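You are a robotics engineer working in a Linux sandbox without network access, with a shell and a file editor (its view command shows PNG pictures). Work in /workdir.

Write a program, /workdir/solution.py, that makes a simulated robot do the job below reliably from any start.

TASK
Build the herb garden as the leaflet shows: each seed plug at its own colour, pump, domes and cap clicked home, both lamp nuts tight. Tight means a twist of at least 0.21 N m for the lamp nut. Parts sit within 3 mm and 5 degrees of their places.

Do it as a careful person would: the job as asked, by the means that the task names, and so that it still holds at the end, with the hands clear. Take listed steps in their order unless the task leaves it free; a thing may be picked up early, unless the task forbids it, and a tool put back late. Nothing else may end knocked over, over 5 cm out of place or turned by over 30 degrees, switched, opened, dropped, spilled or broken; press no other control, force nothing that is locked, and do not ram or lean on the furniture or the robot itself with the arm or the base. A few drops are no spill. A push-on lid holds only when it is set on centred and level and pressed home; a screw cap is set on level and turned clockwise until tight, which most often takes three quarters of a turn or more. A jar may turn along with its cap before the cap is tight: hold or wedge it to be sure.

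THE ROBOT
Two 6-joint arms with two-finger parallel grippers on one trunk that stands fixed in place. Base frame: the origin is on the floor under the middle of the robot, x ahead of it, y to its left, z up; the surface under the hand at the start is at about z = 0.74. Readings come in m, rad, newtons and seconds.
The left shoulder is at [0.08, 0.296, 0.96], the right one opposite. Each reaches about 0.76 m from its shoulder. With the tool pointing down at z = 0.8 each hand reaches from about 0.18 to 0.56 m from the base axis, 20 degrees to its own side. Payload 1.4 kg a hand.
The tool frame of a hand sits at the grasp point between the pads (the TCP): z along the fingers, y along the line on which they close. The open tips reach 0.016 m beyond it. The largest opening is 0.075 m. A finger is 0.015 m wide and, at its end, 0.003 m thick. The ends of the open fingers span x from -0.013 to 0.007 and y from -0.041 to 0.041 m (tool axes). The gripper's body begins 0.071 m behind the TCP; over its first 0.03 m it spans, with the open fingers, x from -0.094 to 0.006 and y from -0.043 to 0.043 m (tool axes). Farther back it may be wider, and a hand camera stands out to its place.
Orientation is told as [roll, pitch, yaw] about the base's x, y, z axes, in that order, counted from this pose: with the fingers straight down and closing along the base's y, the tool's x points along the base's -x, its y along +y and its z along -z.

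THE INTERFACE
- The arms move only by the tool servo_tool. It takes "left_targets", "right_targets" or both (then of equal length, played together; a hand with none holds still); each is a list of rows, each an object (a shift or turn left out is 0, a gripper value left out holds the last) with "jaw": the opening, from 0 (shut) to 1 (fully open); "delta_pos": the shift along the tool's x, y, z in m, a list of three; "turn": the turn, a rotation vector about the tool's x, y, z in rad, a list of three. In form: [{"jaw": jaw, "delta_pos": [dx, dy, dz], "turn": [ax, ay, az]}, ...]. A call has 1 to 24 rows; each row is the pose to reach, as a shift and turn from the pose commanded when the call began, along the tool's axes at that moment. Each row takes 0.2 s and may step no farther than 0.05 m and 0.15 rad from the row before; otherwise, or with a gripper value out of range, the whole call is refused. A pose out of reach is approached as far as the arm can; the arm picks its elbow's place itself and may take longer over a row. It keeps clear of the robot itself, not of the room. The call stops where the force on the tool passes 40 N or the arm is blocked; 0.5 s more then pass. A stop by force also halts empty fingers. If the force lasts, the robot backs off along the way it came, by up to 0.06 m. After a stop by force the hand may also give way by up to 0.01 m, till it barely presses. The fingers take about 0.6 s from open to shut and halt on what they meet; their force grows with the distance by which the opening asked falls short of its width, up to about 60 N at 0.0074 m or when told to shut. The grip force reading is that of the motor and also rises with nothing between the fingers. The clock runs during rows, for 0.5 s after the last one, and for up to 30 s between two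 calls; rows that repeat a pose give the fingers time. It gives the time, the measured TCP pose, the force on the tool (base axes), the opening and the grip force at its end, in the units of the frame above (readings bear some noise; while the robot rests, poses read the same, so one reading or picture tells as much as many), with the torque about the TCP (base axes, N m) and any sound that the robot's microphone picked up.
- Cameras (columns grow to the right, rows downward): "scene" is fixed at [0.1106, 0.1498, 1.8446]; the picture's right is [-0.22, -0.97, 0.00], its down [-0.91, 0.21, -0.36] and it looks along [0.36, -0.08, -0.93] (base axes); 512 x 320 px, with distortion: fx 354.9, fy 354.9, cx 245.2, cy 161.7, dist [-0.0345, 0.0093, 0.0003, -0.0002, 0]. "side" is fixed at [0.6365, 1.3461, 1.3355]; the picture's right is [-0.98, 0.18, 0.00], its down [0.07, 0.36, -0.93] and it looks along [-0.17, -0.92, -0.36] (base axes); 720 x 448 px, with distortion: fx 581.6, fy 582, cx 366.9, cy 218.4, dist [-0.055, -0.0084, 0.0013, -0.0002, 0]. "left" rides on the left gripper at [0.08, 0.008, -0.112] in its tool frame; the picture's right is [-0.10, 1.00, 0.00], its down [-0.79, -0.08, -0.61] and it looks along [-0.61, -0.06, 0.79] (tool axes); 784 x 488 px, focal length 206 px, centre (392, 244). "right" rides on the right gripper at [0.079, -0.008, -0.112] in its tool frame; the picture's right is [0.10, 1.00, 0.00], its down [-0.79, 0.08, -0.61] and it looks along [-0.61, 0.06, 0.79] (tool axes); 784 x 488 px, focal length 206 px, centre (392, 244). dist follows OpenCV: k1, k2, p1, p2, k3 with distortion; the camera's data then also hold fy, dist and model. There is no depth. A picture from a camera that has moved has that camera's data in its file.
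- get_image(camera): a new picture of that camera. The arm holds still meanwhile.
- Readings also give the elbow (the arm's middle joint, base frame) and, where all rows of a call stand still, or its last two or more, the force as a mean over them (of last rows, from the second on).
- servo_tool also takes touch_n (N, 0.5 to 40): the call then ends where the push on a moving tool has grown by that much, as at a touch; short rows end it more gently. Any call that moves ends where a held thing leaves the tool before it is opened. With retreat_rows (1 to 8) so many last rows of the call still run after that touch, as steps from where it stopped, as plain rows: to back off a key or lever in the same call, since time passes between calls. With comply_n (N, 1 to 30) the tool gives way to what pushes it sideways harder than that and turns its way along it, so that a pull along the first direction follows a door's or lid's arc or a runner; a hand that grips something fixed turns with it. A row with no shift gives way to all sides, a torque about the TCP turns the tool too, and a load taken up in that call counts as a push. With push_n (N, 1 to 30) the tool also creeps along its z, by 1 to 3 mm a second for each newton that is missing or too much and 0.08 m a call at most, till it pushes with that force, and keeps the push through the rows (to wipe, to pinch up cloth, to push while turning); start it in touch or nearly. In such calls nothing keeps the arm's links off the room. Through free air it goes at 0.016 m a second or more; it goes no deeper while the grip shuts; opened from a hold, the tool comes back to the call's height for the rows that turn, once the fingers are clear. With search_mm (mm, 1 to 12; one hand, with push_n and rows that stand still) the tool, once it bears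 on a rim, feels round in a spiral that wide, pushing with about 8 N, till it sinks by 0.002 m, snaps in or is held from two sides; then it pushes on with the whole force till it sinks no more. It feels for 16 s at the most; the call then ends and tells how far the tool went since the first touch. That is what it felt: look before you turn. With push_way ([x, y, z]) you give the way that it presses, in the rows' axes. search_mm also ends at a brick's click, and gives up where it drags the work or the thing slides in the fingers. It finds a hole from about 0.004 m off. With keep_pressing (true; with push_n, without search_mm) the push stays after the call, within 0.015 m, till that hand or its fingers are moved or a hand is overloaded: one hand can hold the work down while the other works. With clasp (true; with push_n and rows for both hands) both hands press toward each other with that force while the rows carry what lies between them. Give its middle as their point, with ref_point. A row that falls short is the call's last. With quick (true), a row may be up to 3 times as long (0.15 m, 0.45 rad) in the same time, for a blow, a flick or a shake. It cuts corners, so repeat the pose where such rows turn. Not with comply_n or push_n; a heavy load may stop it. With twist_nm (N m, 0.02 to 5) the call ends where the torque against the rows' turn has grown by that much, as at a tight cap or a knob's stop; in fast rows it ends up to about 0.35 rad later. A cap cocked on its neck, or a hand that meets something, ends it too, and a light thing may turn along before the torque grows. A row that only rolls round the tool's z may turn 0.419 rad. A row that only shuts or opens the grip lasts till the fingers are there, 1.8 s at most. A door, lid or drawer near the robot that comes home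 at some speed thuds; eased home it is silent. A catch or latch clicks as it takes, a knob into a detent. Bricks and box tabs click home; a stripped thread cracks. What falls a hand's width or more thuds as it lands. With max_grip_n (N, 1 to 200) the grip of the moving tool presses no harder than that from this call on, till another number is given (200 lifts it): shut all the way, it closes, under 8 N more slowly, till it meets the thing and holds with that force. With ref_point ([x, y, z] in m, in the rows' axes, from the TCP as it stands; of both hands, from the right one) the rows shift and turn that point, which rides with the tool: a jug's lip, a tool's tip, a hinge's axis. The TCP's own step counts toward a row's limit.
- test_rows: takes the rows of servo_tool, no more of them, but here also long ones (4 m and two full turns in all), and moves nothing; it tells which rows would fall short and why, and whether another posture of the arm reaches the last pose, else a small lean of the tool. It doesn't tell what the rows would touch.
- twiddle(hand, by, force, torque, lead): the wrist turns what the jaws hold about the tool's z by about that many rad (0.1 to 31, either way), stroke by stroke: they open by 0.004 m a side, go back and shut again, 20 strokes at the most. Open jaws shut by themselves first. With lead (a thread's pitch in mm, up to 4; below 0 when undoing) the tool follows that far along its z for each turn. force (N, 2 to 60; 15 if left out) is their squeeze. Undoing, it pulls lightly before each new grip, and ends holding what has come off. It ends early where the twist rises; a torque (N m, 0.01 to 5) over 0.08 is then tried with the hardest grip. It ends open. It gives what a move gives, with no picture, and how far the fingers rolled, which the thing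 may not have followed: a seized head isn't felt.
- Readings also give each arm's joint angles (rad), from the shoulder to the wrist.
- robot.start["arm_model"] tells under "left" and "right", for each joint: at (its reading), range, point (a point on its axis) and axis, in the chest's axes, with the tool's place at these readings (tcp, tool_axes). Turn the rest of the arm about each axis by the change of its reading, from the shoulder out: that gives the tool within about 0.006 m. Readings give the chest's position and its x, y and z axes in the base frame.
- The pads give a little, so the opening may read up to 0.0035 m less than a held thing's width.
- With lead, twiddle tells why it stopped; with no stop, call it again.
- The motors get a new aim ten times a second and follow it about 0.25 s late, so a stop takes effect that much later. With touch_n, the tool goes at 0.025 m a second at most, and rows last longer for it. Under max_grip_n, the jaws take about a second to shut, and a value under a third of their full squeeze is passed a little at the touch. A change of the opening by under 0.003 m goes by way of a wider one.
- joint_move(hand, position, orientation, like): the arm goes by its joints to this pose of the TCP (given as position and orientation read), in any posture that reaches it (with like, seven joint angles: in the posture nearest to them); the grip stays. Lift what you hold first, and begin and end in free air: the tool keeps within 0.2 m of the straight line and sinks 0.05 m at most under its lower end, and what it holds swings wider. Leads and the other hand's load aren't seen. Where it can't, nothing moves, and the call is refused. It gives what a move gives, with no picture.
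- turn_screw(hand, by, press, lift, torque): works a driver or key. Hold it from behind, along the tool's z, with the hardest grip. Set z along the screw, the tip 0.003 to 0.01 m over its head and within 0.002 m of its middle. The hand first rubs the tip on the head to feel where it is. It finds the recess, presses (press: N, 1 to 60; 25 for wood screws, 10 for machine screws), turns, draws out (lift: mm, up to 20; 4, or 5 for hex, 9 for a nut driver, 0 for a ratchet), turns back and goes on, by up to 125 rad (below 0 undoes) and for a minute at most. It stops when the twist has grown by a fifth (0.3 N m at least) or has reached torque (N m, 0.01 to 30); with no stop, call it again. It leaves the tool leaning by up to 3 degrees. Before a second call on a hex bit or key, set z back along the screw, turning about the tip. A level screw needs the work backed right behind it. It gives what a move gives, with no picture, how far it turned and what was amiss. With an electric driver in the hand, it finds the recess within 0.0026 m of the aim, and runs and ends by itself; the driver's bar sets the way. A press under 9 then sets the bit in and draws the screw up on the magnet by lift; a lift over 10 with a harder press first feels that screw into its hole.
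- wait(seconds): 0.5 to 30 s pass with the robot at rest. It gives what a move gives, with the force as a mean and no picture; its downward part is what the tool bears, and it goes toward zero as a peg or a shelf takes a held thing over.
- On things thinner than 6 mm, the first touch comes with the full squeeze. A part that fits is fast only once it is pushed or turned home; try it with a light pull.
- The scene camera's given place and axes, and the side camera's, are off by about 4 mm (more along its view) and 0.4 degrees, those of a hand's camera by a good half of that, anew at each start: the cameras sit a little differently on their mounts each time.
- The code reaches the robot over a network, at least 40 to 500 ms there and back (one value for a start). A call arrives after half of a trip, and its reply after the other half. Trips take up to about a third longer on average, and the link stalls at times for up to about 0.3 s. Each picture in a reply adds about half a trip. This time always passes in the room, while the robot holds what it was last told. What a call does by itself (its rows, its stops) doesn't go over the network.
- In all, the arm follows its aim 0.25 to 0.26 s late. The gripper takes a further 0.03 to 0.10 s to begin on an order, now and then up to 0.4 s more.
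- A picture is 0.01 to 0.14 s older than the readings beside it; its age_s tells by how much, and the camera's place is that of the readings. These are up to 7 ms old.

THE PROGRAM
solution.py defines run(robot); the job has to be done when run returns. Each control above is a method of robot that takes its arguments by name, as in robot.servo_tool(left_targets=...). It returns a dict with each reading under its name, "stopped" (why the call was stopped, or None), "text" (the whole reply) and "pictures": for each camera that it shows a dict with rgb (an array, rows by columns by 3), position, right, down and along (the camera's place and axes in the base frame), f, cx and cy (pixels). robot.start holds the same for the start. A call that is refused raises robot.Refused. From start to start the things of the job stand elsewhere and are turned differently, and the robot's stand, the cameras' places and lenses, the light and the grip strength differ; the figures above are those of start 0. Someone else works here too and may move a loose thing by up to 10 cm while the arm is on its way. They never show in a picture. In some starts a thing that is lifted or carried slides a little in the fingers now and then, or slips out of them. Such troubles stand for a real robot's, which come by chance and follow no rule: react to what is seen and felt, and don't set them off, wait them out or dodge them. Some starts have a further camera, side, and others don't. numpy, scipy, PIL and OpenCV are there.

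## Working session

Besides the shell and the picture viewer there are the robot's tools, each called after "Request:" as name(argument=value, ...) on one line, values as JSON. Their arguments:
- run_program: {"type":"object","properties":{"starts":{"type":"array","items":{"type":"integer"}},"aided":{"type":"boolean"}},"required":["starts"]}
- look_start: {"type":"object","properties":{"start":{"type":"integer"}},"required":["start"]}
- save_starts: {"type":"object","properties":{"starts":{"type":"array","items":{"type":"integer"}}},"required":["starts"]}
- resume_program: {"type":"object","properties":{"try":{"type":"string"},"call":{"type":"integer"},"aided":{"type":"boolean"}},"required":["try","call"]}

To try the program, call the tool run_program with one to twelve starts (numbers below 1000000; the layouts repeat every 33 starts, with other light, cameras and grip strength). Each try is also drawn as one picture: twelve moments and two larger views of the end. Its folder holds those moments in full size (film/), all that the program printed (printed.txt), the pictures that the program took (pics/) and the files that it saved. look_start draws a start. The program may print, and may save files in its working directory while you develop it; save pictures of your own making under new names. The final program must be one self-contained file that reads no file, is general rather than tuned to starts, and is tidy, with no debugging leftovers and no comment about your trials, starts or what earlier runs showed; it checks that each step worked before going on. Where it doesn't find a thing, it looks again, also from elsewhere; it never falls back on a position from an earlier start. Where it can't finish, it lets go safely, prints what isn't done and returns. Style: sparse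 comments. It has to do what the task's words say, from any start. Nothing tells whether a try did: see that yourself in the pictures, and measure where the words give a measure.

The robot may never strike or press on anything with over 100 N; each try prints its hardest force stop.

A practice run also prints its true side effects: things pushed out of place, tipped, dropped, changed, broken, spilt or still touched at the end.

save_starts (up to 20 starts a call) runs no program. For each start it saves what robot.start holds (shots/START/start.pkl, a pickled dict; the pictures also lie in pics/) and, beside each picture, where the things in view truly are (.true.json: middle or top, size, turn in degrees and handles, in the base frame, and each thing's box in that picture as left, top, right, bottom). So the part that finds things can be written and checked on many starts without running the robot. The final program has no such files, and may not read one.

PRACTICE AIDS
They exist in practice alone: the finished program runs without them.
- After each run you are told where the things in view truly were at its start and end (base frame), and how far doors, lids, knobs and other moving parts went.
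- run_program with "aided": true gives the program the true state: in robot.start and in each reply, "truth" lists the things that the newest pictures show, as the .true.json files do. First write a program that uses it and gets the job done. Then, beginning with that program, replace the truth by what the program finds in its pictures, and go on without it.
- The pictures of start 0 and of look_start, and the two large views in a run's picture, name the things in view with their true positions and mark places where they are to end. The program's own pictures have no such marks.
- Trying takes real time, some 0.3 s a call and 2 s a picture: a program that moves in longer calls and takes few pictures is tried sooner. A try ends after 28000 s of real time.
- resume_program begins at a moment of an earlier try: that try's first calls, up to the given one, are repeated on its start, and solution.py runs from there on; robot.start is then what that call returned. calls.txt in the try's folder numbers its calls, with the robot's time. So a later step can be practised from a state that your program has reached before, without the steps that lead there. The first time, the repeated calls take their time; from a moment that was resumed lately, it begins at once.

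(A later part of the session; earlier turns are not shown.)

```bash
cd /workdir && cat src/07_world.py src/04_parts.py
```

```text
# ---------------------------------------------------------------- finding things

def tint(rgb):
    total = rgb[..., 0] + rgb[..., 1] + rgb[..., 2] + 20
    return np.log(total), (rgb[..., 0] - rgb[..., 1]) / total, (rgb[..., 1] - rgb[..., 2]) / total


def resemblance(rgb, colour):
    """1 where the colours agree and about 0 for the table's wood."""
    seen, wanted, wood = tint(rgb), tint(np.float32(colour)), tint(np.float32(WOOD))
    hue = (seen[1] - wanted[1]) ** 2 + (seen[2] - wanted[2]) ** 2
    gap = (wood[1] - wanted[1]) ** 2 + (wood[2] - wanted[2]) ** 2
    return np.exp(-hue / np.maximum(0.32 * gap, 0.006) - (seen[0] - wanted[0]) ** 2 / 0.32)


def hollows(view):
    light = tint(np.float32(view.rgb))[0]
    return np.clip(4 * (cv2.blur(light, (31, 31)) - light), 0, 1)


def streaks(view):
    wood = cv2.GaussianBlur(resemblance(view.rgb * view.arm.balance, WOOD), (0, 0), 1)
    return cv2.morphologyEx(wood, cv2.MORPH_BLACKHAT, np.ones((19, 19), np.uint8))


def glints(view):
    blue = cv2.GaussianBlur(np.log(np.float32(view.rgb[..., 2]) + 20), (0, 0), 1)
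    return np.clip(2 * cv2.morphologyEx(blue, cv2.MORPH_TOPHAT, np.ones((13, 13), np.uint8)), 0, 1)


class Slices:
    """Level maps of the table, each the mean of what the views show at one height."""

    def __init__(self, views, bounds, cell, screens=()):
        self.views, self.corner, self.cell, self.screens = views, bounds[0], cell, screens
        self.size = tuple(int(n) for n in (bounds[1] - bounds[0]) / cell)

    def at(self, height, cue):
        total, count = np.zeros((2, *self.size[::-1]), np.float32)
        for view in self.views:
            C, eye = inv(view.T) @ pose((*self.corner, height)), view.T[:3, 3]
            H = view.lens @ (C[:3, (0, 1, 3)] * (self.cell, self.cell, 1))
            warp = functools.partial(cv2.warpPerspective, M=H, dsize=self.size,
                                     flags=cv2.INTER_LINEAR | cv2.WARP_INVERSE_MAP)
            seen = warp(np.uint8(~view.hidden))
            seen &= np.add.outer(H[2, 1] * np.arange(self.size[1]), H[2, 0] * np.arange(self.size[0])) > -H[2, 2]
            for T, shape in self.screens:
                corners = carry(T, shape.corners)
                if height + 5 * MM < corners[:, 2].max() < eye[2] - 0.02:
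                    stretch = (eye[2] - height) / (eye[2] - np.maximum(corners[:, 2:], height))
                    shadow = (eye[:2] + (corners[:, :2] - eye[:2]) * stretch - self.corner) / self.cell
                    cv2.fillConvexPoly(seen, cv2.convexHull(np.int32(shadow.round())), 0)
            total += seen * (warp(cue(view)) if callable(cue) else resemblance(warp(view.rgb) * view.arm.balance, cue))
            count += seen
        return total / (count + 1)

    def candidates(self, kind, rest, floor):
        """How much a part's marks stand out and at which pose, the likeliest first."""
        shape = SHAPES[kind]
        if kind == 'rack':
            marks = [(0.019, hollows, [Solid(WOOD, pocket) for pocket in shape.solids[0].pockets])]
        elif kind == 'tank':
            marks = [(0.069, WHITE, [Solid(WHITE, shape.solids[0].body)])]
        elif kind == 'stand':
            marks = [(level, glints, shape.solids) for level in (0.157, 0.172)]
        elif kind == 'post':
            marks = [(0.011, streaks, shape.solids) if tilt_of(rest) > 1 else (0.16, glints, shape.solids)]
        else:
            level = LEVELS[kind] * MM if tilt_of(rest) < 0.1 else carry(rest, shape.centre)[2]
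            marks = [(level, colour, [s for s in shape.solids if s.colour == colour])
                     for colour in dict.fromkeys(s.colour for s in shape.solids)]
        period = SYMMETRY.get(kind, 1) if abs(rest[2, 2]) > 0.99 else 360
        yaws = np.arange(0, period * DEG, 2 * self.cell / shape.radius)
        half = int((shape.radius + 0.015) / self.cell)
        y, x = np.mgrid[-half:half + 1, -half:half + 1] * self.cell
        scores = np.zeros((len(yaws), *self.size[::-1]), np.float32)
        for level, cue, solids in marks:
            points = carry(inv(rest), np.c_[x.ravel(), y.ravel(), np.full(x.size, level)])
            inside = Shape(*solids).distance(points).reshape(x.shape) < 0
            if inside.any():
                gap = self.cell * (cv2.distanceTransform(np.uint8(~inside), cv2.DIST_L2, 5) - 0.5)
                around = (gap > 3 * MM) & (gap < 14 * MM)
                picture = self.at(floor + level, cue)
                kernel = np.float32(inside / inside.sum() - around / around.sum())
                for score, yaw in zip(scores, yaws):
                    turned = cv2.warpAffine(kernel, cv2.getRotationMatrix2D((half, half), -yaw / DEG, 1), kernel.shape)
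                    score += cv2.filter2D(picture, -1, turned)
        best = scores.max(0)
        while best.max() > 0.1:
            row, column = np.unravel_index(best.argmax(), best.shape)
            place = self.corner + np.array([column, row]) * self.cell
            dbg2(kind, place, best.max())
            yield best.max(), pose((*place, floor), rz(yaws[scores[:, row, column].argmax()])) @ rest
            cv2.circle(best, (int(column), int(row)), int(0.022 / self.cell), 0, -1)


LEVELS = {'bar': 15.8, 'deck': 4.6, 'basket': 37, 'dome': 24, 'cap': 15, 'nut': 10, 'pump': 24,
          **dict.fromkeys(HERBS, 54)}
# What falls comes to lie nearby: on the table, in the tank or on a low thing, or on top of the tank.
FLOORS = (0, 0.015, 0.07)
BOUNCE = 0.3


def best_views(views, T, shape, others, number):
    def amount(view):
        return Outline(view, T, shape, view.robot() + others).weight.sum() if view.shows(T, shape) else 0
    return sorted(views, key=amount)[:-number - 1:-1]


def likeness(views, T, shape, others, solids=None):
    """How well the views show a shape's own colours where it would be seen."""
    corners = np.vstack([s.body.corners for s in solids or shape.solids])
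    points = carry(T, corners.min(0) + np.ptp(corners, axis=0) * (0.5 + 0.45 * np.tanh(DRAWS[:120, :3])))
    marks = [0]
    for view in views:
        eye, pixels = view.T[:3, 3], view.pixels(carry(inv(view.T), points))
        _, colour, owner = cast([Posed(T, shape)] + view.robot() + others, eye, unit(points - eye))
        seen = (owner == 0) & view.contains(pixels)
        marks.extend(np.nan_to_num(resemblance(view.colours(pixels[None])[0], colour)[seen], nan=0.8))
    return np.mean(marks)


class Thing(Frame):
    def __init__(self, belief, kind, T, sigma, parent=None):
        super().__init__(belief, T, sigma, parent)
        self.kind, self.shape = kind, SHAPES[kind]

    @property
    def middle(self):
        return carry(self.T, self.shape.centre)

    def denied(self, match, least=SEEN):
        """Whether a view that ought to show it does not."""
        return match.amount > 10 + 1000 * self.shape.radius ** 2 and match.support < least


class World:
    """The things on the table, as far as they are known."""

    def __init__(self, belief, views):
        self.belief = belief
        self.things, self.changed = [], False
        self.lost, self.misgivings, self.expected = {}, [], None
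        slices = Slices(views, np.array([(0.1, -0.9), (1.1, 0.9)]), 5 * MM)
        wood = np.argwhere(cv2.medianBlur(slices.at(TABLE, WOOD), 5) > 0.6)[:, ::-1]
        self.bounds = slices.corner + slices.cell * np.percentile(wood, (0.3, 99.7), axis=0)
        slab = box(*(self.bounds[1] - self.bounds[0]) / MM, -30, -15)
        self.backdrop = Posed(pose((*self.bounds.mean(0), TABLE)), Shape(Solid(WOOD, slab)))

    def all(self, *kinds):
        return [thing for thing in self.things if thing.kind in kinds]

    def the(self, kind):
        if not self.all(kind):
            raise Mishap(f'the {kind} is not to be found')
        return self.all(kind)[0]

    def scene(self, *without):
        return [Posed(thing.T, thing.shape) for thing in self.things if thing not in without] + [self.backdrop]

    def missing(self, kind):
        return max(0, COUNTS.get(kind, 1) - len(self.all(kind)))

    def observe(self, view, thing, least=SEEN):
        match = observe(view, thing.T, thing.jacobian(), thing.shape, self.scene(thing), least)
        if match.surprise > SURPRISING:
            thing.loosen(0.7 * thing.shape.millimetre)
        return match

    def track(self, view, thing):
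        """Measures a thing in a view, and seeks it close by if it is not quite where it was."""
        gain = 0.07 if thing.kind == 'post' else 0.14
        match = self.observe(view, thing, 0.95 - gain)
        if match.support > 0.95 - gain:
            return match
        if thing.parent in self.things:
            self.track(view, thing.parent)
        elif thing.denied(match, 1):
            self.seek(view, thing, max(0.55, match.support + gain))
        return self.observe(view, thing)

    def seek(self, view, thing, least):
        """Shifts a thing, as it can have slid on the table or between the pads, to where a view shows it."""
        held, shape = isinstance(thing.parent, Arm), thing.shape
        others, axes, free = self.scene(thing), pose(thing.middle), 1
        if hanging := held and thing.kind == 'post':
            x, y, _ = thing.parent.T[:3, 1]
            axes, free = pose(thing.parent.T[:3, 3], rz(np.arctan2(-x, y))), np.array([0.6, 0.06, 1, 0.1, 1.3, 0.1])
        sigmas = [doubt(s, min(12, 0.1 * s / shape.radius)) for s in (2, 4)]
        sigmas += [doubt((1, 1, s), 1) if held else doubt((s, s, 0.5), (0.3, 0.3, min(20, 0.06 * s / shape.radius)))
                   for s in (3, 8)]
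        A = adjoint(inv(thing.T) @ axes) * free
        found = max((fit([view], thing.T, shape, A * sigma ** 2 @ A.T, others) for sigma in sigmas),
                    key=lambda found: found.support - (1 if held else 12) * abs((found.T - thing.T)[2, 3]))
        if found.support > least:
            dbg('    sought', thing.kind, '%.2f %.2f' % (least, found.support), difference(thing.T, found.T) / doubt(1, 1))
            step = difference(thing.T, found.T)
            thing.nudge(step)
            sigma = np.minimum(np.repeat(norm(step.reshape(2, 3), axis=1), 3), 3 * shape.millimetre)
            thing.loosen(sigma * free, axes if hanging else None)

    def add(self, kind, T, views):
        shape = SHAPES[kind]
        views = best_views(views, T, shape, self.scene(), 10 if shape.radius > 0.1 else 4)
        sigma, base = np.minimum(doubt(2, (1, 1, 4 * (kind in SYMMETRY))), 1.2 * shape.millimetre), views[0].arm.model.base
        thing = Thing(self.belief, kind, inv(base.T) @ T, sigma, base)
        thing.attach(None)
        for view in views:
            self.observe(view, thing)
        self.things.append(thing)
        return thing

    def floor_under(self, point, *without):
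        return max(TABLE, point[2] - cast(self.scene(*without), point, -EZ[None])[0][0])

    def ground(self, thing, floor):
        """Takes in that a part rests on a level floor."""
        T = levelled(thing.kind, thing.T)
        T = raised(T, floor - carry(T, thing.shape.corners)[:, 2].min())
        for slack in (1, 8)[:1 + (thing.shape.radius > 0.1)]:
            thing.loosen(slack * thing.shape.millimetre * (0, 0, 0.5, 1, 1, 0))
            if thing.pin(T, doubt((FREE, FREE, 0.2), (0.05, 0.05, FREE)), pose(thing.middle)):
                break

    def judge(self, kind, T, views, askew=0.3):
        """Refines a candidate and tells how well it explains the views."""
        shape, others = SHAPES[kind], self.scene()
        views = best_views(views, T, shape, others, 5)
        A = adjoint(inv(T) @ pose(carry(T, shape.centre)))
        turn = (askew, askew, 0.3 / shape.radius * (kind in SYMMETRY or abs(T[2, 2]) < 0.99))
        for shift, slides in ((9, (0, -0.025, 0.025)), (3, [0]))[int(shape.radius < 0.1):]:
            covariance = A * doubt((shift, shift, max(1, askew / 2) if self.things else 6), turn) ** 2 @ A.T
            match = max((fit(views, T @ pose(EX * slide), shape, covariance, others) for slide in slides),
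                        key=lambda match: match.support)
            T = match.T
        alike = likeness(views, T, shape, others) * (kind not in HERBS or self.herb_at(views, T) == kind)
        dbg2('   ', kind, match.T[:3, 3], 'support %.2f alike %.2f amount %d' % (match.support, alike, match.amount))
        return match.support * alike * match.amount / (match.amount + 3 + 2500 * shape.radius ** 2), match.T

    def has_room(self, T, shape):
        points = carry(T, shape.centre + 0.7 * (shape.points - shape.centre))
        for thing in self.things:
            local = carry(inv(thing.T), points)
            behind = (local[:, 0] > -0.015) & (np.abs(local[:, 1]) < thing.shape.high[1] + 0.01)
            if (behind if thing.kind == 'leaflet' else thing.shape.distance(local) < 0).mean() > 0.15:
                return False
        return True

    def distrust(self, thing, factor):
        self.misgivings.append((thing.kind, thing.T, factor))

    def trust(self, kind, T):
        """Less than 1 where such a thing was believed to be, but did not prove to be so."""
        return np.prod([factor for other, P, factor in self.misgivings
                        if other == kind and norm((P - T)[:3, 3]) < 0.015 and abs(tilt_of(P) - tilt_of(T)) < 0.5])

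    def detect(self, views, kinds, least=0.33, tipped=(), heights=(0,)):
        """Adds the missing things of these kinds that the views show at heights over the table."""
        screens = [Posed(t.T, t.shape) for t in self.all('tank', 'leaflet')]
        judged, table = [], self.bounds + [[-0.05], [0.03]]
        for kind, height in itertools.product(filter(self.missing, kinds), heights):
            shape, wanted = SHAPES[kind], self.missing(kind)
            bounds = np.clip(self.lost[kind] + [[-BOUNCE], [BOUNCE]], *table) if heights is FLOORS else table
            slices = Slices(views, bounds, (5 if shape.radius > 0.14 else 2.5) * MM, screens * (height == 0))
            for R in [np.eye(3)] + TIPPED.get(kind, []) * (kind in tipped):
                free = (c for c in slices.candidates(kind, resting(kind, R), TABLE + height) if self.has_room(c[1], shape))
                sure = 0
                for contrast, T in itertools.islice(free, wanted + (4 if kind in SMALL else 12)):
                    if shape.radius < 0.1:
                        T = raised(T, self.floor_under(carry(T, shape.centre)) - TABLE - height)
                    score, T = self.judge(kind, T, views)
                    score *= self.trust(kind, T) * {'rack': 3 * contrast, 'post': min(1, 2.5 * contrast)}.get(kind, 1)
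                    dbg2('      score', score)
                    judged.append((score, T, kind, height))
                    sure += score > 0.52
                    if sure == wanted:
                        break
        for score, T, kind, height in sorted(judged, key=lambda entry: -entry[0]):
            shape = SHAPES[kind]
            if score > least and self.missing(kind) and self.has_room(T, shape):
                if kind == 'tank':
                    T = T @ pose(R=rz(np.pi * (T[0, 1] < 0)))
                    T = T @ pose(R=rz(np.pi * (likeness(views, T, shape, [], shape.solids[-1:]) < 0.2)))
                thing = self.add(kind, T, views)
                self.ground(thing, TABLE + height if shape.radius > 0.1 else self.floor_under(thing.middle, thing))
                dbg('found', kind, T[:3, 3], '%.2f' % score, round(tilt_of(T) / DEG))

    def reconsider(self, thing, views):
        """Tries every way in which a part could lie against close views of it."""
        def merit(entry):
            score, T = entry
            sunk = floor - carry(T, thing.shape.corners)[:, 2].min()
            return score - 30 * max(0, sunk - 3 * MM) + 0.02 * (entry is judged[0]) + 0.03 * T[2, 2]

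        kind, middle = thing.kind, thing.middle
        self.things.remove(thing)
        floor = self.floor_under(middle)
        starts = [pose((*middle[:2], floor), rz(yaw * DEG)) @ resting(kind, R) for R in rests(kind)
                  for yaw in range(0, SYMMETRY.get(kind, 1) if abs(R[2, 2]) > 0.99 else 360, 20)]
        starts += [pose(middle, rz(np.pi)) @ pose(-middle) @ thing.T]
        judged = [self.judge(kind, T, views, 4) for T in [thing.T] + starts]
        for _ in range(2):
            judged += [self.judge(kind, T, views, 10) for score, T in sorted(judged, key=merit)[-3:] if score < 0.55]
        score, T = max(judged, key=merit)
        dbg('reconsidered', kind, 'was %.2f' % judged[0][0], [('%.2f' % s, P[:3, 2].round(1).tolist()) for s, P in sorted(judged, key=merit)[:-7:-1]])
        if score > (0.5 if kind == 'post' else 0.28):
            self.add(kind, T, views)
        else:
            self.distrust(thing, 0.5)

    def herb_at(self, views, T, *without):
        """The herb whose colour the head of a plug shows best."""
        return max(HERBS, key=lambda herb: likeness(views, T, SHAPES[herb], self.scene(*without), SHAPES[herb].solids[1:]))

    def find_leaflet(self, views, spots):
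        """The leaflet is the leaning plane that holds most of the spots high over the table."""
        shape = SHAPES['leaflet']
        spots = spots[(np.abs(spots - (0.85, 0, 0.9)) < (0.2, 0.45, 0.07)).all(1)]
        feet = [(spots @ rz(yaw)) - np.outer(spots[:, 2] - TABLE, EX * 150 / 260) for yaw in np.arange(-20, 21) * DEG]
        k = np.argmin([np.median(np.abs(f[:, 0] - np.median(f[:, 0]))) for f in feet])
        x = np.median(feet[k][:, 0])
        y = np.percentile(feet[k][np.abs(feet[k][:, 0] - x) < 0.01, 1], (1, 99)).mean()
        T = pose(R=rz((k - 20) * DEG)) @ pose((x, y, TABLE))
        match = max((fit(views, T @ pose(EY * y), shape, np.diag(doubt((4, 10, 0), (0, 0, 1)) ** 2), self.scene())
                     for y in (-0.04, -0.02, 0, 0.02, 0.04)), key=lambda match: match.support)
        dbg('leaflet', T[:3, 3], difference(T, match.T), match.support)
        self.things.append(Thing(self.belief, 'leaflet', match.T, 0))

    def survey(self, views, spots=None):
        for kind in ('deck', 'bar', 'tank'):
            self.detect(views, [kind])
        if self.missing('leaflet'):
            self.find_leaflet(views, spots)
        self.detect(views, ['rack'])
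        if self.missing('holder'):
            self.detect(views, ['stand'], 0.45)
        for stand in self.all('stand'):
            self.things.remove(stand)
            self.things.append(Thing(self.belief, 'holder', np.eye(4), 0, stand))
            self.things.extend(Thing(self.belief, 'post', pose(at), doubt(0.4, (0.5, 0.5, 2)), stand) for at in STORED)
        self.detect(views, SMALL, 0.42, self.lost)
        self.detect(views, SMALL, 0.42, {*self.lost, *HERBS})
        self.detect(views, ['post'], 0.5, self.lost)
        self.detect(views, ['deck'], 0.4, heights=[0.069])
        self.detect(views, [kind for kind in ('post', *SMALL) if kind in self.lost], 0.17, self.lost, FLOORS)
        self.detect(views, SMALL, 0.27, {*self.lost, *HERBS})

    def lose(self, thing):
        self.things, self.changed = [other for other in self.things if other is not thing], True
        self.lost[thing.kind] = thing.middle[:2]

    def review(self, views):
        """Checks that the things are still where they were, and seeks those that are not."""
        for thing in self.all('tank', 'deck', 'bar', 'post', *SMALL):
            if thing.parent not in self.things:
                best = best_views(views, thing.T, thing.shape, self.scene(thing), 3)
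                matches = [match for match in (self.track(view, thing) for view in best) if thing.denied(match, 1)]
                gone = matches and np.median([match.support for match in matches]) < SEEN
                doubtful = thing.shape.radius < 0.1 and self.trust(thing.kind, thing.T) < 1
                if (gone or doubtful) and not any(other.parent is thing for other in self.things):
                    dbg('gone', thing.kind)
                    self.lose(thing)
                elif thing.shape.radius > 0.1 and thing.T[2, 3] < TABLE + 0.01:
                    self.ground(thing, TABLE)
        if self.expected and self.missing(self.expected.kind):
            score, T = self.judge(self.expected.kind, self.expected.T, views)
            dbg('in its seat?', score)
            if score > 0.45:
                self.add(self.expected.kind, T, views)
        self.survey(views)
        self.changed = False
# ---------------------------------------------------------------- the kit and the hands (mm)

WOOD, WHITE, DARK, TEAL = (130, 99, 66), (180, 179, 173), (55, 55, 54), (62, 142, 138)
GLASS, SOIL, MIRROR = (132, 146, 144), (58, 48, 42), (np.nan,) * 3
HERBS = {'basil': ((62, 124, 66), -118), 'thyme': ((102, 72, 138), -58),
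         'dill': ((185, 152, 42), 58), 'chive': ((160, 54, 50), 118)}
POST_X = 166
SHOULDER = 149.7 * MM
STORED = np.array([(-42, 0, 8), (42, 0, 8)]) * MM
# A finger in sections: z, x of its back edge, and y of its inner and outer face.
FINGER = np.array([(16, -3.7, 0, 2.6), (-10, -26.6, 0.8, 7.0), (-50, -62, 2.7, 23.2), (-63, -92, 3, 28)])
OPEN = 0.075


@functools.lru_cache(maxsize=200)
def hand(width):
    """The gripper at an opening, in the tool's axes; of its edges only the outline is kept."""
    solids = [Solid(DARK, Polytope(list(itertools.product((-94, 7), (-43, 43), (-87, -56))), [])),
              Solid(DARK, Round(-215, -86, 57, x=-44))]
    for s, k in itertools.product((-1, 1), range(3)):
        corners = [(x, s * (y + width / MM / 2), z) for z, back, inner, outer in FINGER[k:k + 2]
                   for x in (back, 6.6) for y in (inner, outer)]
        solids.append(Solid(DARK, Polytope(corners, [(0, 4), (3, 7)] if k < 2 else [])))
    return Shape(*solids)


@functools.lru_cache(maxsize=200)
def hand_balls(width):
    """Centres and radii of balls that cover the fingers, the gripper's body and its camera."""
    balls = [(86.5, y, -120.7, 14.5) for y in (-11, 11)] + [(x, 0, -120, 11) for x in (10, 28, 46, 64)]
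    balls += [(-44, 0, z, 40) for z in (-120, -155, -190)]
    balls += [(x, y, z, 6) for x in np.linspace(-91, 4, 7) for y in np.linspace(-40, 40, 6) for z in (-60, -84)]
    for z in (16, 11, 5, -2, -9, -16, -23, -30, -37, -44, -52):
        back, inner, outer = (np.interp(z, FINGER[::-3, 0], FINGER[::-3, k]) for k in (1, 2, 3))
        balls += [(x, s * (y + width / MM / 2), z, 0) for x in np.linspace(back, 6.6, 3 if z > 0 else 5)
                  for y in (inner, outer) for s in (-1, 1)]
    return np.array(balls) * MM


def kit():
    bore, filler, ends = Round(30, 48.9, 27), Round(0, 22.8, 20.4), (-POST_X, POST_X)
    shapes = {
        'tank': Shape(Solid(WHITE, box(368, 119.8, 0, 69.4), [box(294, 107.6, 62, 69.4), box(294, 98, 7, 62)]
                            + [box(17, 17, 40, 69.4, x) for x in ends]),
                      Solid(TEAL, box(46, 38, 7, 13), [box(41.6, 33.6, 7, 13), box(13, 38, 7, 13)]),
                      Solid(TEAL, box(100, 0.2, 20.8, 51, y=-60))),
        'deck': Shape(Solid(DARK, box(291.6, 106, 0, 4.5), [Round(0, 4.5, 31, x=x) for _, x in HERBS.values()]
                            + [filler]),
                      Solid(DARK, Round(4.5, 22.8, 26.6), [filler]),
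                      *[Solid(colour, box(48.4, 21.6, 4.5, 4.8, x, -37.4)) for colour, x in HERBS.values()]),
        'basket': Shape(*[Solid(WHITE, Round(*ring), [bore]) for ring in (
            (0, 35.8, 24.5, 30.4), (35.8, 38.8, 42.25), (38.8, 47, 33), (47, 48.9, 33, 31.7))], smooth=True),
        'dome': Shape(Solid(GLASS, Round(0, 28.6, 39.8)), Solid(GLASS, Round(28.6, 33.6, 39.8, 33.8))),
        'cap': Shape(Solid(TEAL, Round(0, 17.9, 35.4)), Solid(TEAL, Round(17.9, 20.8, 35.4, 31.5))),
        'nut': Shape(Solid(DARK, Round(0, 11.4, 30.6)), Solid(DARK, Round(11.4, 15.1, 30.6, 26))),
        'pump': Shape(Solid(DARK, box(39.7, 31.7, 0, 27.6)), Solid(DARK, Round(27.6, 35.5, 7.2))),
        'bar': Shape(Solid(WHITE, box(368, 48, 0, 15.7), [Round(0, 15.7, 10, x=x) for x in ends]),
                     Solid(TEAL, box(279.4, 15.6, 15.7, 15.9))),
        'post': Shape(Solid(MIRROR, box(15.8, 15.8, 0, 149.7)), Solid(MIRROR, Round(149.7, 174.5, 7.4))),
        'rack': Shape(Solid(WOOD, box(251, 52, 6, 19.5), [Round(6, 19.5, 23.4, x=x) for x in (-90, -30, 30, 90)]),
                      Solid(WOOD, box(320, 52, 0, 6))),
        'holder': Shape(Solid(WOOD, box(150, 50, 0, 8)),
                        *[Solid(WOOD, box(30, 30, 8, 29, x), [box(18.4, 18.4, 8, 29, x)]) for x in (-42, 42)]),
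        'leaflet': Shape(Solid(WHITE, Polytope([(x + d, y, z) for x, z in ((0, 0), (150, 260))
                                                for d in (0, 3) for y in (-210, 210)]))),
    }
    shapes['stand'] = Shape(*shapes['holder'].solids, *[Solid(MIRROR, body) for x in (-42, 42) for body in (
        box(15.8, 15.8, 8, 157.7, x), Round(157.7, 182.5, 7.4, x=x))])
    for herb, (colour, _) in HERBS.items():
        shapes[herb] = Shape(Solid(SOIL, Round(0, 41.3, 18.7, 24)), Solid(colour, Round(41.3, 59, 24)))
    return shapes


SHAPES = kit()
SMALL = ('basket', 'dome', 'cap', 'nut', 'pump', *HERBS)
KINDS = ('tank', 'deck', 'bar', 'post', 'rack', *SMALL)
COUNTS = {'basket': 4, 'dome': 4, 'post': 2, 'nut': 2}
WEIGHTS = {'deck': 1.7, 'pump': 0.6, 'post': 1.0, 'bar': 1.2}
# The turn about its own z after which a part looks the same; round parts are not listed.
SYMMETRY = {'tank': 360, 'deck': 360, 'leaflet': 360, 'bar': 180, 'pump': 180, 'rack': 180, 'holder': 180,
            'stand': 180, 'post': 90}
# The turns from upright in which a part comes to rest once it has tipped over.
TIPPED = {**dict.fromkeys(HERBS, [ry(86.4 * DEG)]), **dict.fromkeys(('dome', 'cap', 'nut', 'post'), [ry(90 * DEG)]),
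          'basket': [ry(76 * DEG)], 'pump': [ry(90 * DEG), rx(90 * DEG)]}


def rests(kind):
    return [np.eye(3), *TIPPED.get(kind, []), rx(np.pi)]


def resting(kind, R):
    """A part's pose on the plane z = 0, turned by R, with its middle over the origin."""
    shape = SHAPES[kind]
    return pose((*-(R @ shape.centre)[:2], -(shape.corners @ R[2]).min()), R)


def levelled(kind, T):
    """The nearest pose in which a part lies still on a level floor."""
    ups = [R[2] for R in rests(kind)]
    if kind not in SYMMETRY:
        ups = [np.r_[unit(T[2, :2]) * norm(up[:2]), up[2]] for up in ups]
    up = max(ups, key=lambda up: up @ T[2, :3])
    middle = pose(carry(T, SHAPES[kind].centre))
    return middle @ pose(R=rot(cross(T[:3, :3] @ up, EZ))) @ inv(middle) @ T
```

```bash
cd /workdir && cat src/08_arm.py && cat ed.py build.py exp/r.py exp/top.py dry.sh
```

```text
# ---------------------------------------------------------------- arms

class Mishap(Exception):
    """A step did not go as it should."""


class Surprise(Mishap):
    """A closer look calls for another plan; nothing has been touched."""


class Arm:
    """One arm: what it was told, what it reads and where its hand truly is."""

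    FRICTION = np.array([8.5, 8, 6.5, 7.5, 13, 13]) / 1000
    STIFFNESS = np.array([80, 80, 80, 10, 10, 10])

    def __init__(self, robot, belief, side):
        self.side, self.sign = side, SIDES[side]
        self.model = ArmModel(belief, side)
        self.posture = self.held = None
        self.shut, self.adrift, self.troubles = False, False, []
        self.balance = np.ones(3, np.float32)
        self.drag = np.array([self.FRICTION, self.FRICTION])
        self.aim = self.command = self.angles(robot.start)
        self.read(robot.start)
        picture = robot.get_image(camera=side)['pictures'][side]
        lens = pose(picture['position'], rot(rotvec(np.c_[picture['right'], picture['down'], picture['along']])))
        self.camera = Frame(belief, inv(shoulder(side) @ forward(self.aim)) @ lens, doubt((1.6, 2, 3), 0.22), self)

    def mirrored(self, q):
        """The left arm's joint angles, turned into this arm's."""
        return np.array(q) * (self.sign, 1, 1, 1, self.sign, self.sign)

    def angles(self, reply):
        """The joint readings, made finer by the tool's position, which is told with more digits."""
        q = reply[self.side + '_joint angles']
        q = self.mirrored([-q[0], q[1], q[3], q[4], q[5] - np.pi / 2, q[6]])
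        miss = reply[self.side + '_position'] - (shoulder(self.side) @ forward(q))[:3, 3]
        return q + 0.3 * np.linalg.pinv(levers(q)[:3]) @ miss

    def told(self, q):
        self.command, self.aim = q, q - self.bearing(q)

    def read(self, reply):
        q = self.angles(reply)
        self.width, self.squeeze = reply[self.side + '_width'], reply[self.side + '_gripper_force']
        self.twist = reply[self.side + '_wrist_torque'][2]
        if not self.posture or (q != self.posture.q).any():
            drive = np.clip((self.aim - q) / (0.5 * self.friction(q, 1)), -1, 1)
            drive[4] = np.clip(drive[4] - self.model.weight(q)[4] / 0.06, -1, 1)
            self.posture = Posture(self.model, q, drive, self.posture)
            self.q = q - self.model.backlash.value * drive

    @property
    def T(self):
        return self.posture.T

    @property
    def laden(self):
        """Whether the part that it took is still between the fingers."""
        return self.held and self.width > 4 * MM

    def jacobian(self):
        return self.posture.jacobian()

    def levers(self, point):
        return levers(self.posture.angles, carry(inv(self.T), point))

    def predict(self, q):
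        return self.model.base.T @ forward(q + self.model.error(q) + self.posture.value)

    def trunk_gap(self, q):
        """How far the hand is from the space that the robot keeps clear round its trunk."""
        T, balls = shoulder(self.side) @ forward(q), hand_balls(0.06)
        x, y, z = carry(T, balls[:, :3]).T
        gaps = np.maximum(np.minimum(np.maximum(x - 0.175, z - 0.865), x - 0.115), np.abs(y) - 0.475)
        return (gaps - balls[:, 3] - 0.01 * (balls[:, 3] > 0)).min()

    def reach(self, T, margin=0.07):
        """Rough joint angles for a pose of the hand, or None."""
        true = inverse(inv(self.model.base.T) @ T)
        q = None if true is None else true - self.model.offset.value
        if joint_margin(q) >= margin and (T[0, 3] > 0.38 or self.trunk_gap(q) > 0.1 * margin - 0.005):
            return q
        return None

    def solve(self, T):
        q = self.reach(T, 0)
        if q is None:
            raise Mishap('a pose is out of reach')
        true = q + self.model.offset.value - self.posture.value
        for _ in range(4):
            q = true - self.model.error(q)
        return q

    def line(self, T, step=0.012, turn=0.08):
        """Joint angles along the straight way to a pose."""
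        start = self.T
        twist = difference(start, T)
        count = int(max(norm(twist[:3]) / step, norm(twist[3:]) / turn)) + 1
        return [self.solve(start @ small(twist * (k + 1) / count)) for k in range(count)]

    def friction(self, q, way):
        """How far each joint stays behind its aim when it goes one way or the other."""
        return way * (np.where(way > 0, *self.drag) + 0.1 * np.abs(self.model.weight(q)) / self.STIFFNESS)

    def learn(self, way):
        """Corrects the friction by where the joints stopped."""
        excess = np.clip(way * (self.aim - self.q - self.friction(self.q, way)), -0.012, 0.012)
        self.drag = np.clip(self.drag + 0.3 * excess * [way > 0, way < 0], 0, 0.04)

    def lead(self, way):
        """Aims that run ahead of a way by as much as friction holds each joint back."""
        strain, aims = (self.aim - self.q) / self.friction(self.q, 1), []
        for before, q in zip([self.q] + way, way):
            strain = np.clip(0.4 * np.clip(strain, -1, 1) + (q - before) / 0.002, -1, 1)
            aims.append(q + self.friction(q, strain))
        return aims

    def bearing(self, q):
        """What has to be added to an aim to bear the load."""
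        return WEIGHTS.get(self.held and self.held.kind, 0) * levers(q)[2] / self.STIFFNESS

    def pushing(self, q, force, point):
        """The aim at which the arm, held at q, pushes through a point of the room."""
        give = force @ levers(q + self.model.offset.value, carry(inv(self.predict(q)), point))[:3] / self.STIFFNESS
        return q + give + self.friction(q, np.clip(give / 0.02, -1, 1)) * (0, 1, 1, 0, 0, 0)


def rows_needed(start, end, shift, turn):
    for count in itertools.count(max(1, int(np.abs(end - start).max() / turn / 2))):
        poses = [forward(q) for q in np.linspace(start, end, count + 1)]
        steps = np.array([difference(a, b) for a, b in zip(poses, poses[1:])])
        if norm(steps[:, :3], axis=1).max() <= shift and norm(steps[:, 3:], axis=1).max() <= turn:
            return count


def sweep(*corners):
    """Joint angles from the first corner through the others, a row apart and slower toward the end."""
    way = [q for a, b in zip(corners, corners[1:]) for q in np.linspace(a, b, rows_needed(a, b, 0.035, 0.12), False)]
    return way[1:] + [way[-1] + share * (corners[-1] - way[-1]) for share in (0.65, 0.93, 1)]


def settling(way):
    """Rows to stand still after a way: a nearly stretched arm is slow to come to rest."""
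    delay = 7 / (np.array(way)[::-1, 2] - STRAIGHT)
    return max(1, int((np.abs(delay - delay[0]) - np.arange(len(way))).max()) - 1)


class Body:
    """Both arms and the calls that drive them."""

    def __init__(self, robot):
        self.robot = robot
        self.belief, self.clicked = Belief(), False
        self.arms = self.left, self.right = [Arm(robot, self.belief, side) for side in SIDES]

    def play(self, ways, width=None, **options):
        """Sends the arms through their aims, side by side. Tells whether they got to the end."""
        jaw = {} if width is None else {'jaw': float(np.clip(width / OPEN, 0, 1))}
        ways = {arm: [q + arm.bearing(q) for q in way] for arm, way in ways.items()}
        for arm in ways if jaw else ():
            arm.shut = width == 0
        rows, pace = [np.array([arm.command for arm in ways])], 3 if options.get('quick') else 1
        for k in range(max(map(len, ways.values()))):
            aims = np.clip([way[min(k, len(way) - 1)] for way in ways.values()], JOINT_LOW - 0.02, JOINT_HIGH + 0.02)
            count = max(rows_needed(a, b, 0.049 * pace, 0.148 * pace) for a, b in zip(rows[-1], aims))
            rows.extend(np.linspace(rows[-1], aims, count + 1)[1:])
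        for first in range(1, len(rows), 24):
            part = dict(zip(ways, np.swapaxes(rows[first:first + 24], 0, 1)))
            for arm, aims in part.items():
                steps = [difference(forward(arm.command), forward(q)).round(7).tolist() for q in aims]
                options[arm.side + '_targets'] = [dict(delta_pos=step[:3], turn=step[3:], **jaw) for step in steps]
            reply = self.robot.servo_tool(**options)
            for sound in re.findall('snap|pop', reply['text'].partition('heard:')[2]):
                self.clicked = sound == 'snap'
            dbg_reply(reply)
            halted = bool(reply['stopped']) or 'hand out of reach' in reply['text']
            for arm in self.arms:
                arm.adrift |= halted
                if halted or arm in ways:
                    arm.told(arm.angles(reply) if halted else part[arm][-1])
                arm.read(reply)
            for arm in self.arms:
                if arm.adrift:
                    self.stand_still(arm, reply)
            if halted:
                return False
        return True

    def stand_still(self, arm, reply):
        """After a stop an arm's commanded pose is not quite known; this makes it the one that the arm reads."""
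        with contextlib.suppress(self.robot.Refused):
            rested = self.robot.joint_move(hand=arm.side, position=reply[arm.side + '_position'],
                                           orientation=reply[arm.side + '_orientation'],
                                           like=reply[arm.side + '_joint angles'])
            arm.told(arm.angles(reply))
            arm.read(rested)
            arm.adrift = bool(rested['stopped'])
            dbg('    resynced', arm.side, rested['stopped'])

    def other(self, arm):
        return self.left if arm is self.right else self.right

    def picture(self, arm):
        return View(arm, self.other(arm), self.robot.get_image(camera=arm.side)['pictures'][arm.side])
def sub(f, a, b):
    import glob
    f = glob.glob(f'/workdir/src/{f}*')[0] if f[0].isdigit() else f
    s = open(f).read(); assert s.count(a) == 1, (f, a, s.count(a)); open(f, 'w').write(s.replace(a, b))
def between(f, a, b, new):
    """replaces from the start of a up to (not including) b; b=None: to the end"""
    import glob
    f = glob.glob(f'/workdir/src/{f}*')[0] if f[0].isdigit() else f
    s = open(f).read(); assert s.count(a) == 1, (f, a, s.count(a)); i = s.index(a); j = s.index(b, i + 1) if b else len(s)
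    open(f, 'w').write(s[:i] + new + s[j:])
"""build.py [experiment.py | final]: concatenates src into solution.py"""
import glob, sys, re
def source(): return '\n\n'.join(open(f).read() for f in sorted(glob.glob('/workdir/src/[0-9]*.py')))
if __name__ == '__main__':
    s = source(); a = sys.argv[1:]
    if a == ['final']: s = ''.join(l for l in s.splitlines(True) if not re.match(r'\s*dbg\w*\(', l))
    else: s += open('/workdir/dev.py').read() + open('/workdir/devpickle.py').read() + ''.join(open(f).read() for f in a)
    compile(s, 'solution.py', 'exec'); open('/workdir/solution.py', 'w').write(s); print(s.count('\n'), 'lines')

def main(robot):
    G = Gardener(robot); G.survey()
    d = max(G.world.all('dome'), key=lambda t: t.T[0, 3]); dbg('far', d.T[:3, 3])
    try: G.park(d, [], [])
    finally: G.look(G.right, d)
import sys;sys.path[:0]=['/workdir','/workdir/exp']
import off
from fake import *
def top(G,s=600):
    im=np.full((int(.72*s),int(1.3*s),3),255,np.uint8);px=lambda p:np.int32(np.c_[(0.65-p[:,1])*s,(0.9-p[:,0])*s])
    b=G.world.bounds;cv2.rectangle(im,*map(tuple,px(b).tolist()),(200,220,240),-1)
    for t in sorted(G.world.things,key=lambda t:t.middle[2]):
        for so in t.shape.solids:
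            h=cv2.convexHull(px(carry(t.T,so.body.corners)));cv2.fillConvexPoly(im,h,[float(x) for x in np.nan_to_num(so.colour,nan=220)[::-1]]);cv2.polylines(im,[h],True,(0,0,0))
    for a in G.arms:
        for r in (.476,.56,.64,.7): cv2.circle(im,tuple(px(a.model.base.T[None,:3,3])[0].tolist()),int(r*s),(255,160,160))
        for p in px(arm_balls(a,a.q,a.width)): cv2.circle(im,tuple(p.tolist()),1,(0,0,255))
    return im
def until_fail(run):
    off.dbg=lambda *a:None;off.fit=fit;G=fake(run);off.fit=lambda v,T,*a:Match(raised(T,0.005),1)
    try: G.build()
    except Mishap as e: print(run,e)
    return G
if __name__=='__main__':
    ims=[]
    for run in sys.argv[1:]:
        G=until_fail(run);ims.append(top(G,520))
        for t in G.world.all('dome'):
            if not t.parent: print(t.T[:3,3],'r %.3f'%norm((t.T-G.right.model.base.T)[:2,3]),len(G.any_holds(t,t.T)))
    ims+=[ims[0]*0]*(len(ims)%2)
    cv2.imwrite('/workdir/v/b.png',np.vstack([np.hstack(ims[i:i+2]) for i in range(0,len(ims),2)]))
#!/bin/bash
cat ${1:-exp/layouts.txt} | xargs -P2 -n2 timeout 400 python exp/fake.py 2>&1 | sed -E 's/basket/bk/g; s/basil|thyme|dill|chive/pl/g; s/dome/do/g; s/0[0-9][0-9]_start//; s/ T-?[0-5]\b//g' > /tmp/fake.txt
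grep -A1 -E "MISHAP|Error" /tmp/fake.txt | cut -c1-300
awk '/ sim /{n=0;t="";for(i=1;i<=NF;i++){if($i=="v")n++;if($i~/^T/)t=t" "$(i-1)$i;if($i~/:[lr](4[48]|5[258]|6[02])$/)t=t" "$i};printf "%s c%s v%d%s; ",$1,$5,n,t}' /tmp/fake.txt
```

```bash
cd /workdir && cat src/01_base.py && cat exp/drop.py exp/fake.py && ls runs | grep -E "^039|^025"
```

```text
"""Builds the herb garden with two soft arms, guided by their hand cameras."""
import contextlib
import copy
import functools
import itertools
import os
import re
import weakref
from collections import Counter, namedtuple

os.environ.setdefault('OPENBLAS_NUM_THREADS', '1')

import cv2
import numpy as np
from numpy.linalg import inv, norm
from scipy.spatial import ConvexHull

cv2.setNumThreads(1)


# ---------------------------------------------------------------- geometry

MM = 0.001
DEG = np.pi / 180
TABLE = 0.74
EX, EY, EZ = np.eye(3)
DOWN = np.diag([-1.0, 1.0, -1.0])


def unit(v):
    return v / (norm(v, axis=-1, keepdims=True) + 1e-12)


def cross(a, b):
    return a[..., (1, 2, 0)] * b[..., (2, 0, 1)] - a[..., (2, 0, 1)] * b[..., (1, 2, 0)]


def wrap(angle, period=2 * np.pi):
    return (angle + period / 2) % period - period / 2


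def rot(vector):
    return cv2.Rodrigues(np.array(vector, float))[0]


def rotvec(R):
    v = np.array([R[2, 1] - R[1, 2], R[0, 2] - R[2, 0], R[1, 0] - R[0, 1]]) / 2
    c = (R[0, 0] + R[1, 1] + R[2, 2] - 1) / 2
    return unit(v) * np.arctan2(norm(v), c) if c > -0.9 else cv2.Rodrigues(R)[0].ravel()


def rx(angle):
    return rot((angle, 0, 0))


def ry(angle):
    return rot((0, angle, 0))


def rz(angle):
    return rot((0, 0, angle))


def pose(position=(0, 0, 0), R=None):
    T = np.eye(4)
    T[:3, 3] = position
    if R is not None:
        T[:3, :3] = R
    return T


def small(twist):
    return pose(twist[:3], rot(twist[3:]))


def difference(A, B):
    """The shift and turn from pose A to pose B, in A's axes."""
    D = inv(A) @ B
    return np.r_[D[:3, 3], rotvec(D[:3, :3])]


def carry(T, points):
    return points @ T[:3, :3].T + T[:3, 3]


def raised(T, height):
    return pose(EZ * height) @ T


def yaw_of(T):
    return np.arctan2(T[1, 0] - T[0, 1], T[0, 0] + T[1, 1])


def tilt_of(T):
    return np.arccos(np.clip(T[2, 2], -1, 1))


def adjoint(T):
    A = np.zeros((6, 6))
    A[:3, :3] = A[3:, 3:] = T[:3, :3]
    A[:3, 3:] = cross(T[:3, 3], T[:3, :3].T).T
    return A


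# ---------------------------------------------------------------- kinematics

SIDES = {'left': 1, 'right': -1}
UPPER_ARM, FOREARM, WRIST = 0.264, np.array([0.245, 0, 0.06]), 0.074
STRAIGHT = np.arctan2(FOREARM[2], FOREARM[0])
TCP = np.array([0.044, 0, 0.1663])
JOINT_LOW = np.array([-2.4, -1.45, 0.52, -1.51, -1.51, -2.03])
JOINT_HIGH = np.array([2.4, 2.0, 2.95, 1.51, 1.51, 2.03])


def shoulder(side):
    return pose((0.06, 0.3 * SIDES[side], 0.96))


def linkage(q):
    """Tool pose, joint points and joint axes, all from the shoulder."""
    A = rz(q[0])
    P = A @ ry(q[1] + q[2] + q[3] - np.pi)
    R = P @ rx(q[4]) @ rz(q[5]) @ DOWN
    points = np.cumsum([np.zeros(3), 0.02 * A[:, 0], A @ ry(q[1])[:, 2] * UPPER_ARM,
                        A @ ry(q[1] + q[2] - np.pi / 2) @ FOREARM, -WRIST * P[:, 2], np.zeros(3)], axis=0)
    axes = np.array([EZ, A[:, 1], A[:, 1], A[:, 1], P[:, 0], -R[:, 2]])
    return pose(points[5] + R @ TCP, R), points, axes


def forward(q):
    return linkage(q)[0]


def levers(q, point=(0, 0, 0)):
    """How each joint shifts and turns a point that rides with the tool."""
    T, points, axes = linkage(q)
    return np.c_[cross(axes, carry(T, np.array(point)) - points), axes].T


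def folded(x, z, pitch):
    """The three parallel joints for a wrist this far out and up and a pitch of the hand, or None."""
    fore = np.hypot(FOREARM[0], FOREARM[2])
    c = (x * x + z * z - UPPER_ARM ** 2 - fore ** 2) / (2 * UPPER_ARM * fore)
    if abs(c) > 1:
        return None
    bend = np.arccos(c)
    lift = np.arctan2(x, z) - np.arctan2(fore * np.sin(bend), UPPER_ARM + fore * c)
    elbow = bend + STRAIGHT
    return lift, elbow, pitch + np.pi - lift - elbow


def inverse(T):
    """Joint angles for a tool pose from the shoulder, or None if it is too far."""
    w = T[:3, 3] - T[:3, :3] @ TCP
    azimuth = np.arctan2(w[1], w[0])
    M = rz(-azimuth) @ T[:3, :3] @ DOWN
    pitch = np.arctan2(M[0, 2], M[2, 2])
    middle = folded(np.hypot(w[0], w[1]) - 0.02 + WRIST * np.sin(pitch), w[2] + WRIST * np.cos(pitch), pitch)
    return middle and np.array([azimuth, *middle, -np.arcsin(M[1, 2]), np.arctan2(M[1, 0], M[1, 1])])


def lifted(q, height, inward=0):
    """The posture in which the wrist is this much higher and nearer, and drawn in further if need be."""
    x, _, z = linkage(q * (0, 1, 1, 1, 1, 1))[1][3] - 0.02 * EX
    z, reach = min(z + height, max(z, 0.32)), max(0.46, np.hypot(x, z))
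    middle = folded(min(max(x - inward, min(x, 0.15)), np.sqrt(reach ** 2 - z ** 2)), z, q[1:4].sum() - np.pi)
    return np.clip([q[0], *middle, *q[4:]], JOINT_LOW, JOINT_HIGH)


def joint_margin(q):
    """The room that the joints have left; the last of the elbow's stretch counts for little."""
    if q is None:
        return -1.0
    return min((q - JOINT_LOW).min(), (JOINT_HIGH - q).min(), max(q[2] - 0.63, (q[2] - JOINT_LOW[2]) / 20))
# experiment: the jaws open in mid-carry, to practise the recovery
import os, random
_START = int(os.getcwd().split('start')[-1].split('_')[0])
_RND = random.Random(_START)
_PLAN = [['pump', 'pump', 'deck', 'deck'], ['post', 'post', 'bar']][_START % 3 > 0]
_ALL = list(leaflet()); _K = [s.name for s in _ALL].index('post 1')
def leaflet(): return _ALL[:3] + _ALL[_K:_K + 3] * (_START % 3 > 0)
class Dropper(Gardener):
    due = None
    def spots(s, t, *a): return (p for p in super().spots(t, *a) if t.kind in ('deck', 'pump') or p[2] < TABLE + 0.01)
    def grasp(s, thing, *holds):
        super().grasp(thing, *holds)
        s.due = None
        fresh = s.left_to_do()[0].name not in _HIT or thing.kind == 'deck' and len(_PLAN) == 1 and _RND.random() < 0.6
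        if thing.kind in _PLAN and fresh:
            s.due = _REC.t + _RND.uniform(2.5, 6.5), _RND.choice(holds).arm
    def play(s, ways, width=None, **o):
        if s.due and s.due[1] in ways and s.due[1].held and width is None:
            (t, arm), n = s.due, max(map(len, ways.values()))
            k = max(1, int((t - _REC.t - 0.5) / 0.2))
            if k < n:
                s.due = None; _PLAN.remove(arm.held.kind); _HIT.add(s.left_to_do()[0].name)
                super().play({a: w[:k] for a, w in ways.items()})
                dbg('DROPPED', arm.held.kind, arm.side, arm.T[:3, 3])
                super().play({arm: [arm.aim] * 2}, arm.width + 0.012)
                if arm.held.kind == 'bar': super().play({arm: [arm.aim] * 3})
                super().play({arm: [arm.aim] * 8}, 0)
                return False
        return super().play(ways, width, **o)
_HIT = set()
def main(robot):
    G = Dropper(robot)
    try: G.build()
    except (Mishap, robot.Refused) as m: print('Stopped', m)
    G.let_go(); G.withdraw(G.arms)
"""dry run of the plans with a perfect robot and no pictures"""
import sys;sys.path[:0]=['/workdir','/workdir/exp']
import off
from off import *
from cache import surveyed
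class Fake(Gardener):
    t=0
    def play(s,ways,width=None,**o):
        s.t+=0.9+0.2*max(map(len,ways.values()))
        for a,w in ways.items():
            a.q=a.aim=w[-1];a.posture=Posture(a.model,a.q,np.zeros(6),a.posture)
            if width is not None: a.width=width or s.want;a.squeeze=60
        return True
    def press(s,*a): super().press(*a);s.clicked=True
    def gap_under(s,a,n): return 0
    def stroke(s,n,g): off.dbg('swing',[len(x) for x in g.values()]);s.want=0.03;return dict.fromkeys(super().stroke(n,g),1)
    def grasp(s,t,*h): s.want=h[0].width;super().grasp(t,*h)
    def look(s,arm,*things): s.t+=0.5;return [Match(t.T,1,100) for t in things]
    def survey(s): pass
    def resurvey(s,*a): s.world.changed=False;off.dbg('swing','RESURVEY')
    def picture(s,a): pass
    def glance(s,*a): pass
    def let_go(s): raise
Arm.lead=lambda s,w:list(w);Arm.friction=lambda s,q,w:w*1e-9;Arm.pushing=lambda s,q,f,p:q
def fake(run):
    f=f'/workdir/cache/w{run}.pkl'
    if run>'027' and os.path.exists(f'/workdir/runs/{run}/state_survey.pkl'): G=load_state(run,'survey')
    else:
        if not os.path.exists(f):
            G,V,spots=surveyed(run);G.world=World(G.belief,V);G.world.survey(V,spots);open(f,'wb').write(dumps(G))
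        G=off._U(open(f,'rb')).load()
    G.__class__=Fake;G.done={};G.world.changed=False;G.clicked=False
    G.world.lost,G.world.misgivings,G.world.expected={},[],None
    for a in G.arms: a.drag=np.array([a.FRICTION]*2);a.adrift=False
    return G
if os.environ.get('MODE')=='A':
    _st=list(leaflet());_k=[s.name for s in _st].index('post 1');off.leaflet=lambda:_st[:3]+_st[_k:]
    _sp=Planner.spots;Planner.spots=lambda s,t,*a:(p for p in _sp(s,t,*a) if t.kind=='deck' or p[2]<TABLE+0.01)
if __name__=='__main__':
  v='-v' in sys.argv
  for run in [a for a in sys.argv[1:] if a!='-v']:
    log=[];off.dbg=lambda *a:(log.append(a),v and print(*a));off.fit=fit;G=fake(run);t0=time.process_time();off.fit=lambda v,T,*a:Match(raised(T,0.005),1)
    try: G.build()
    except Mishap as e:
        import traceback;print('MISHAP',e,[f'{f.name}:{f.lineno}' for f in traceback.extract_tb(e.__traceback__)][1:])
    print(run,'sim %.0f cpu %.0f'%(G.t,time.process_time()-t0),*[l[1][:2] for l in log if l[0]=='tank goal'],' '.join({'pick':lambda:f'{l[1]}:{l[2][0]}{l[4]}','set down':lambda:'v','swing':lambda:f's{l[1]}','end holds':lambda:str(l[1]),'tight route':lambda:'T%.0f'%(l[1]*1000)}.get(l[0])() for l in log if l[0] in('swing','end holds','pick','set down','tight route')))
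025_start121
025_start122
025_start123
025_start124
025_start125
025_start126
025_start127
025_start128
025_start129
025_start130
025_start131
039_start127
039_start160
039_start193
```

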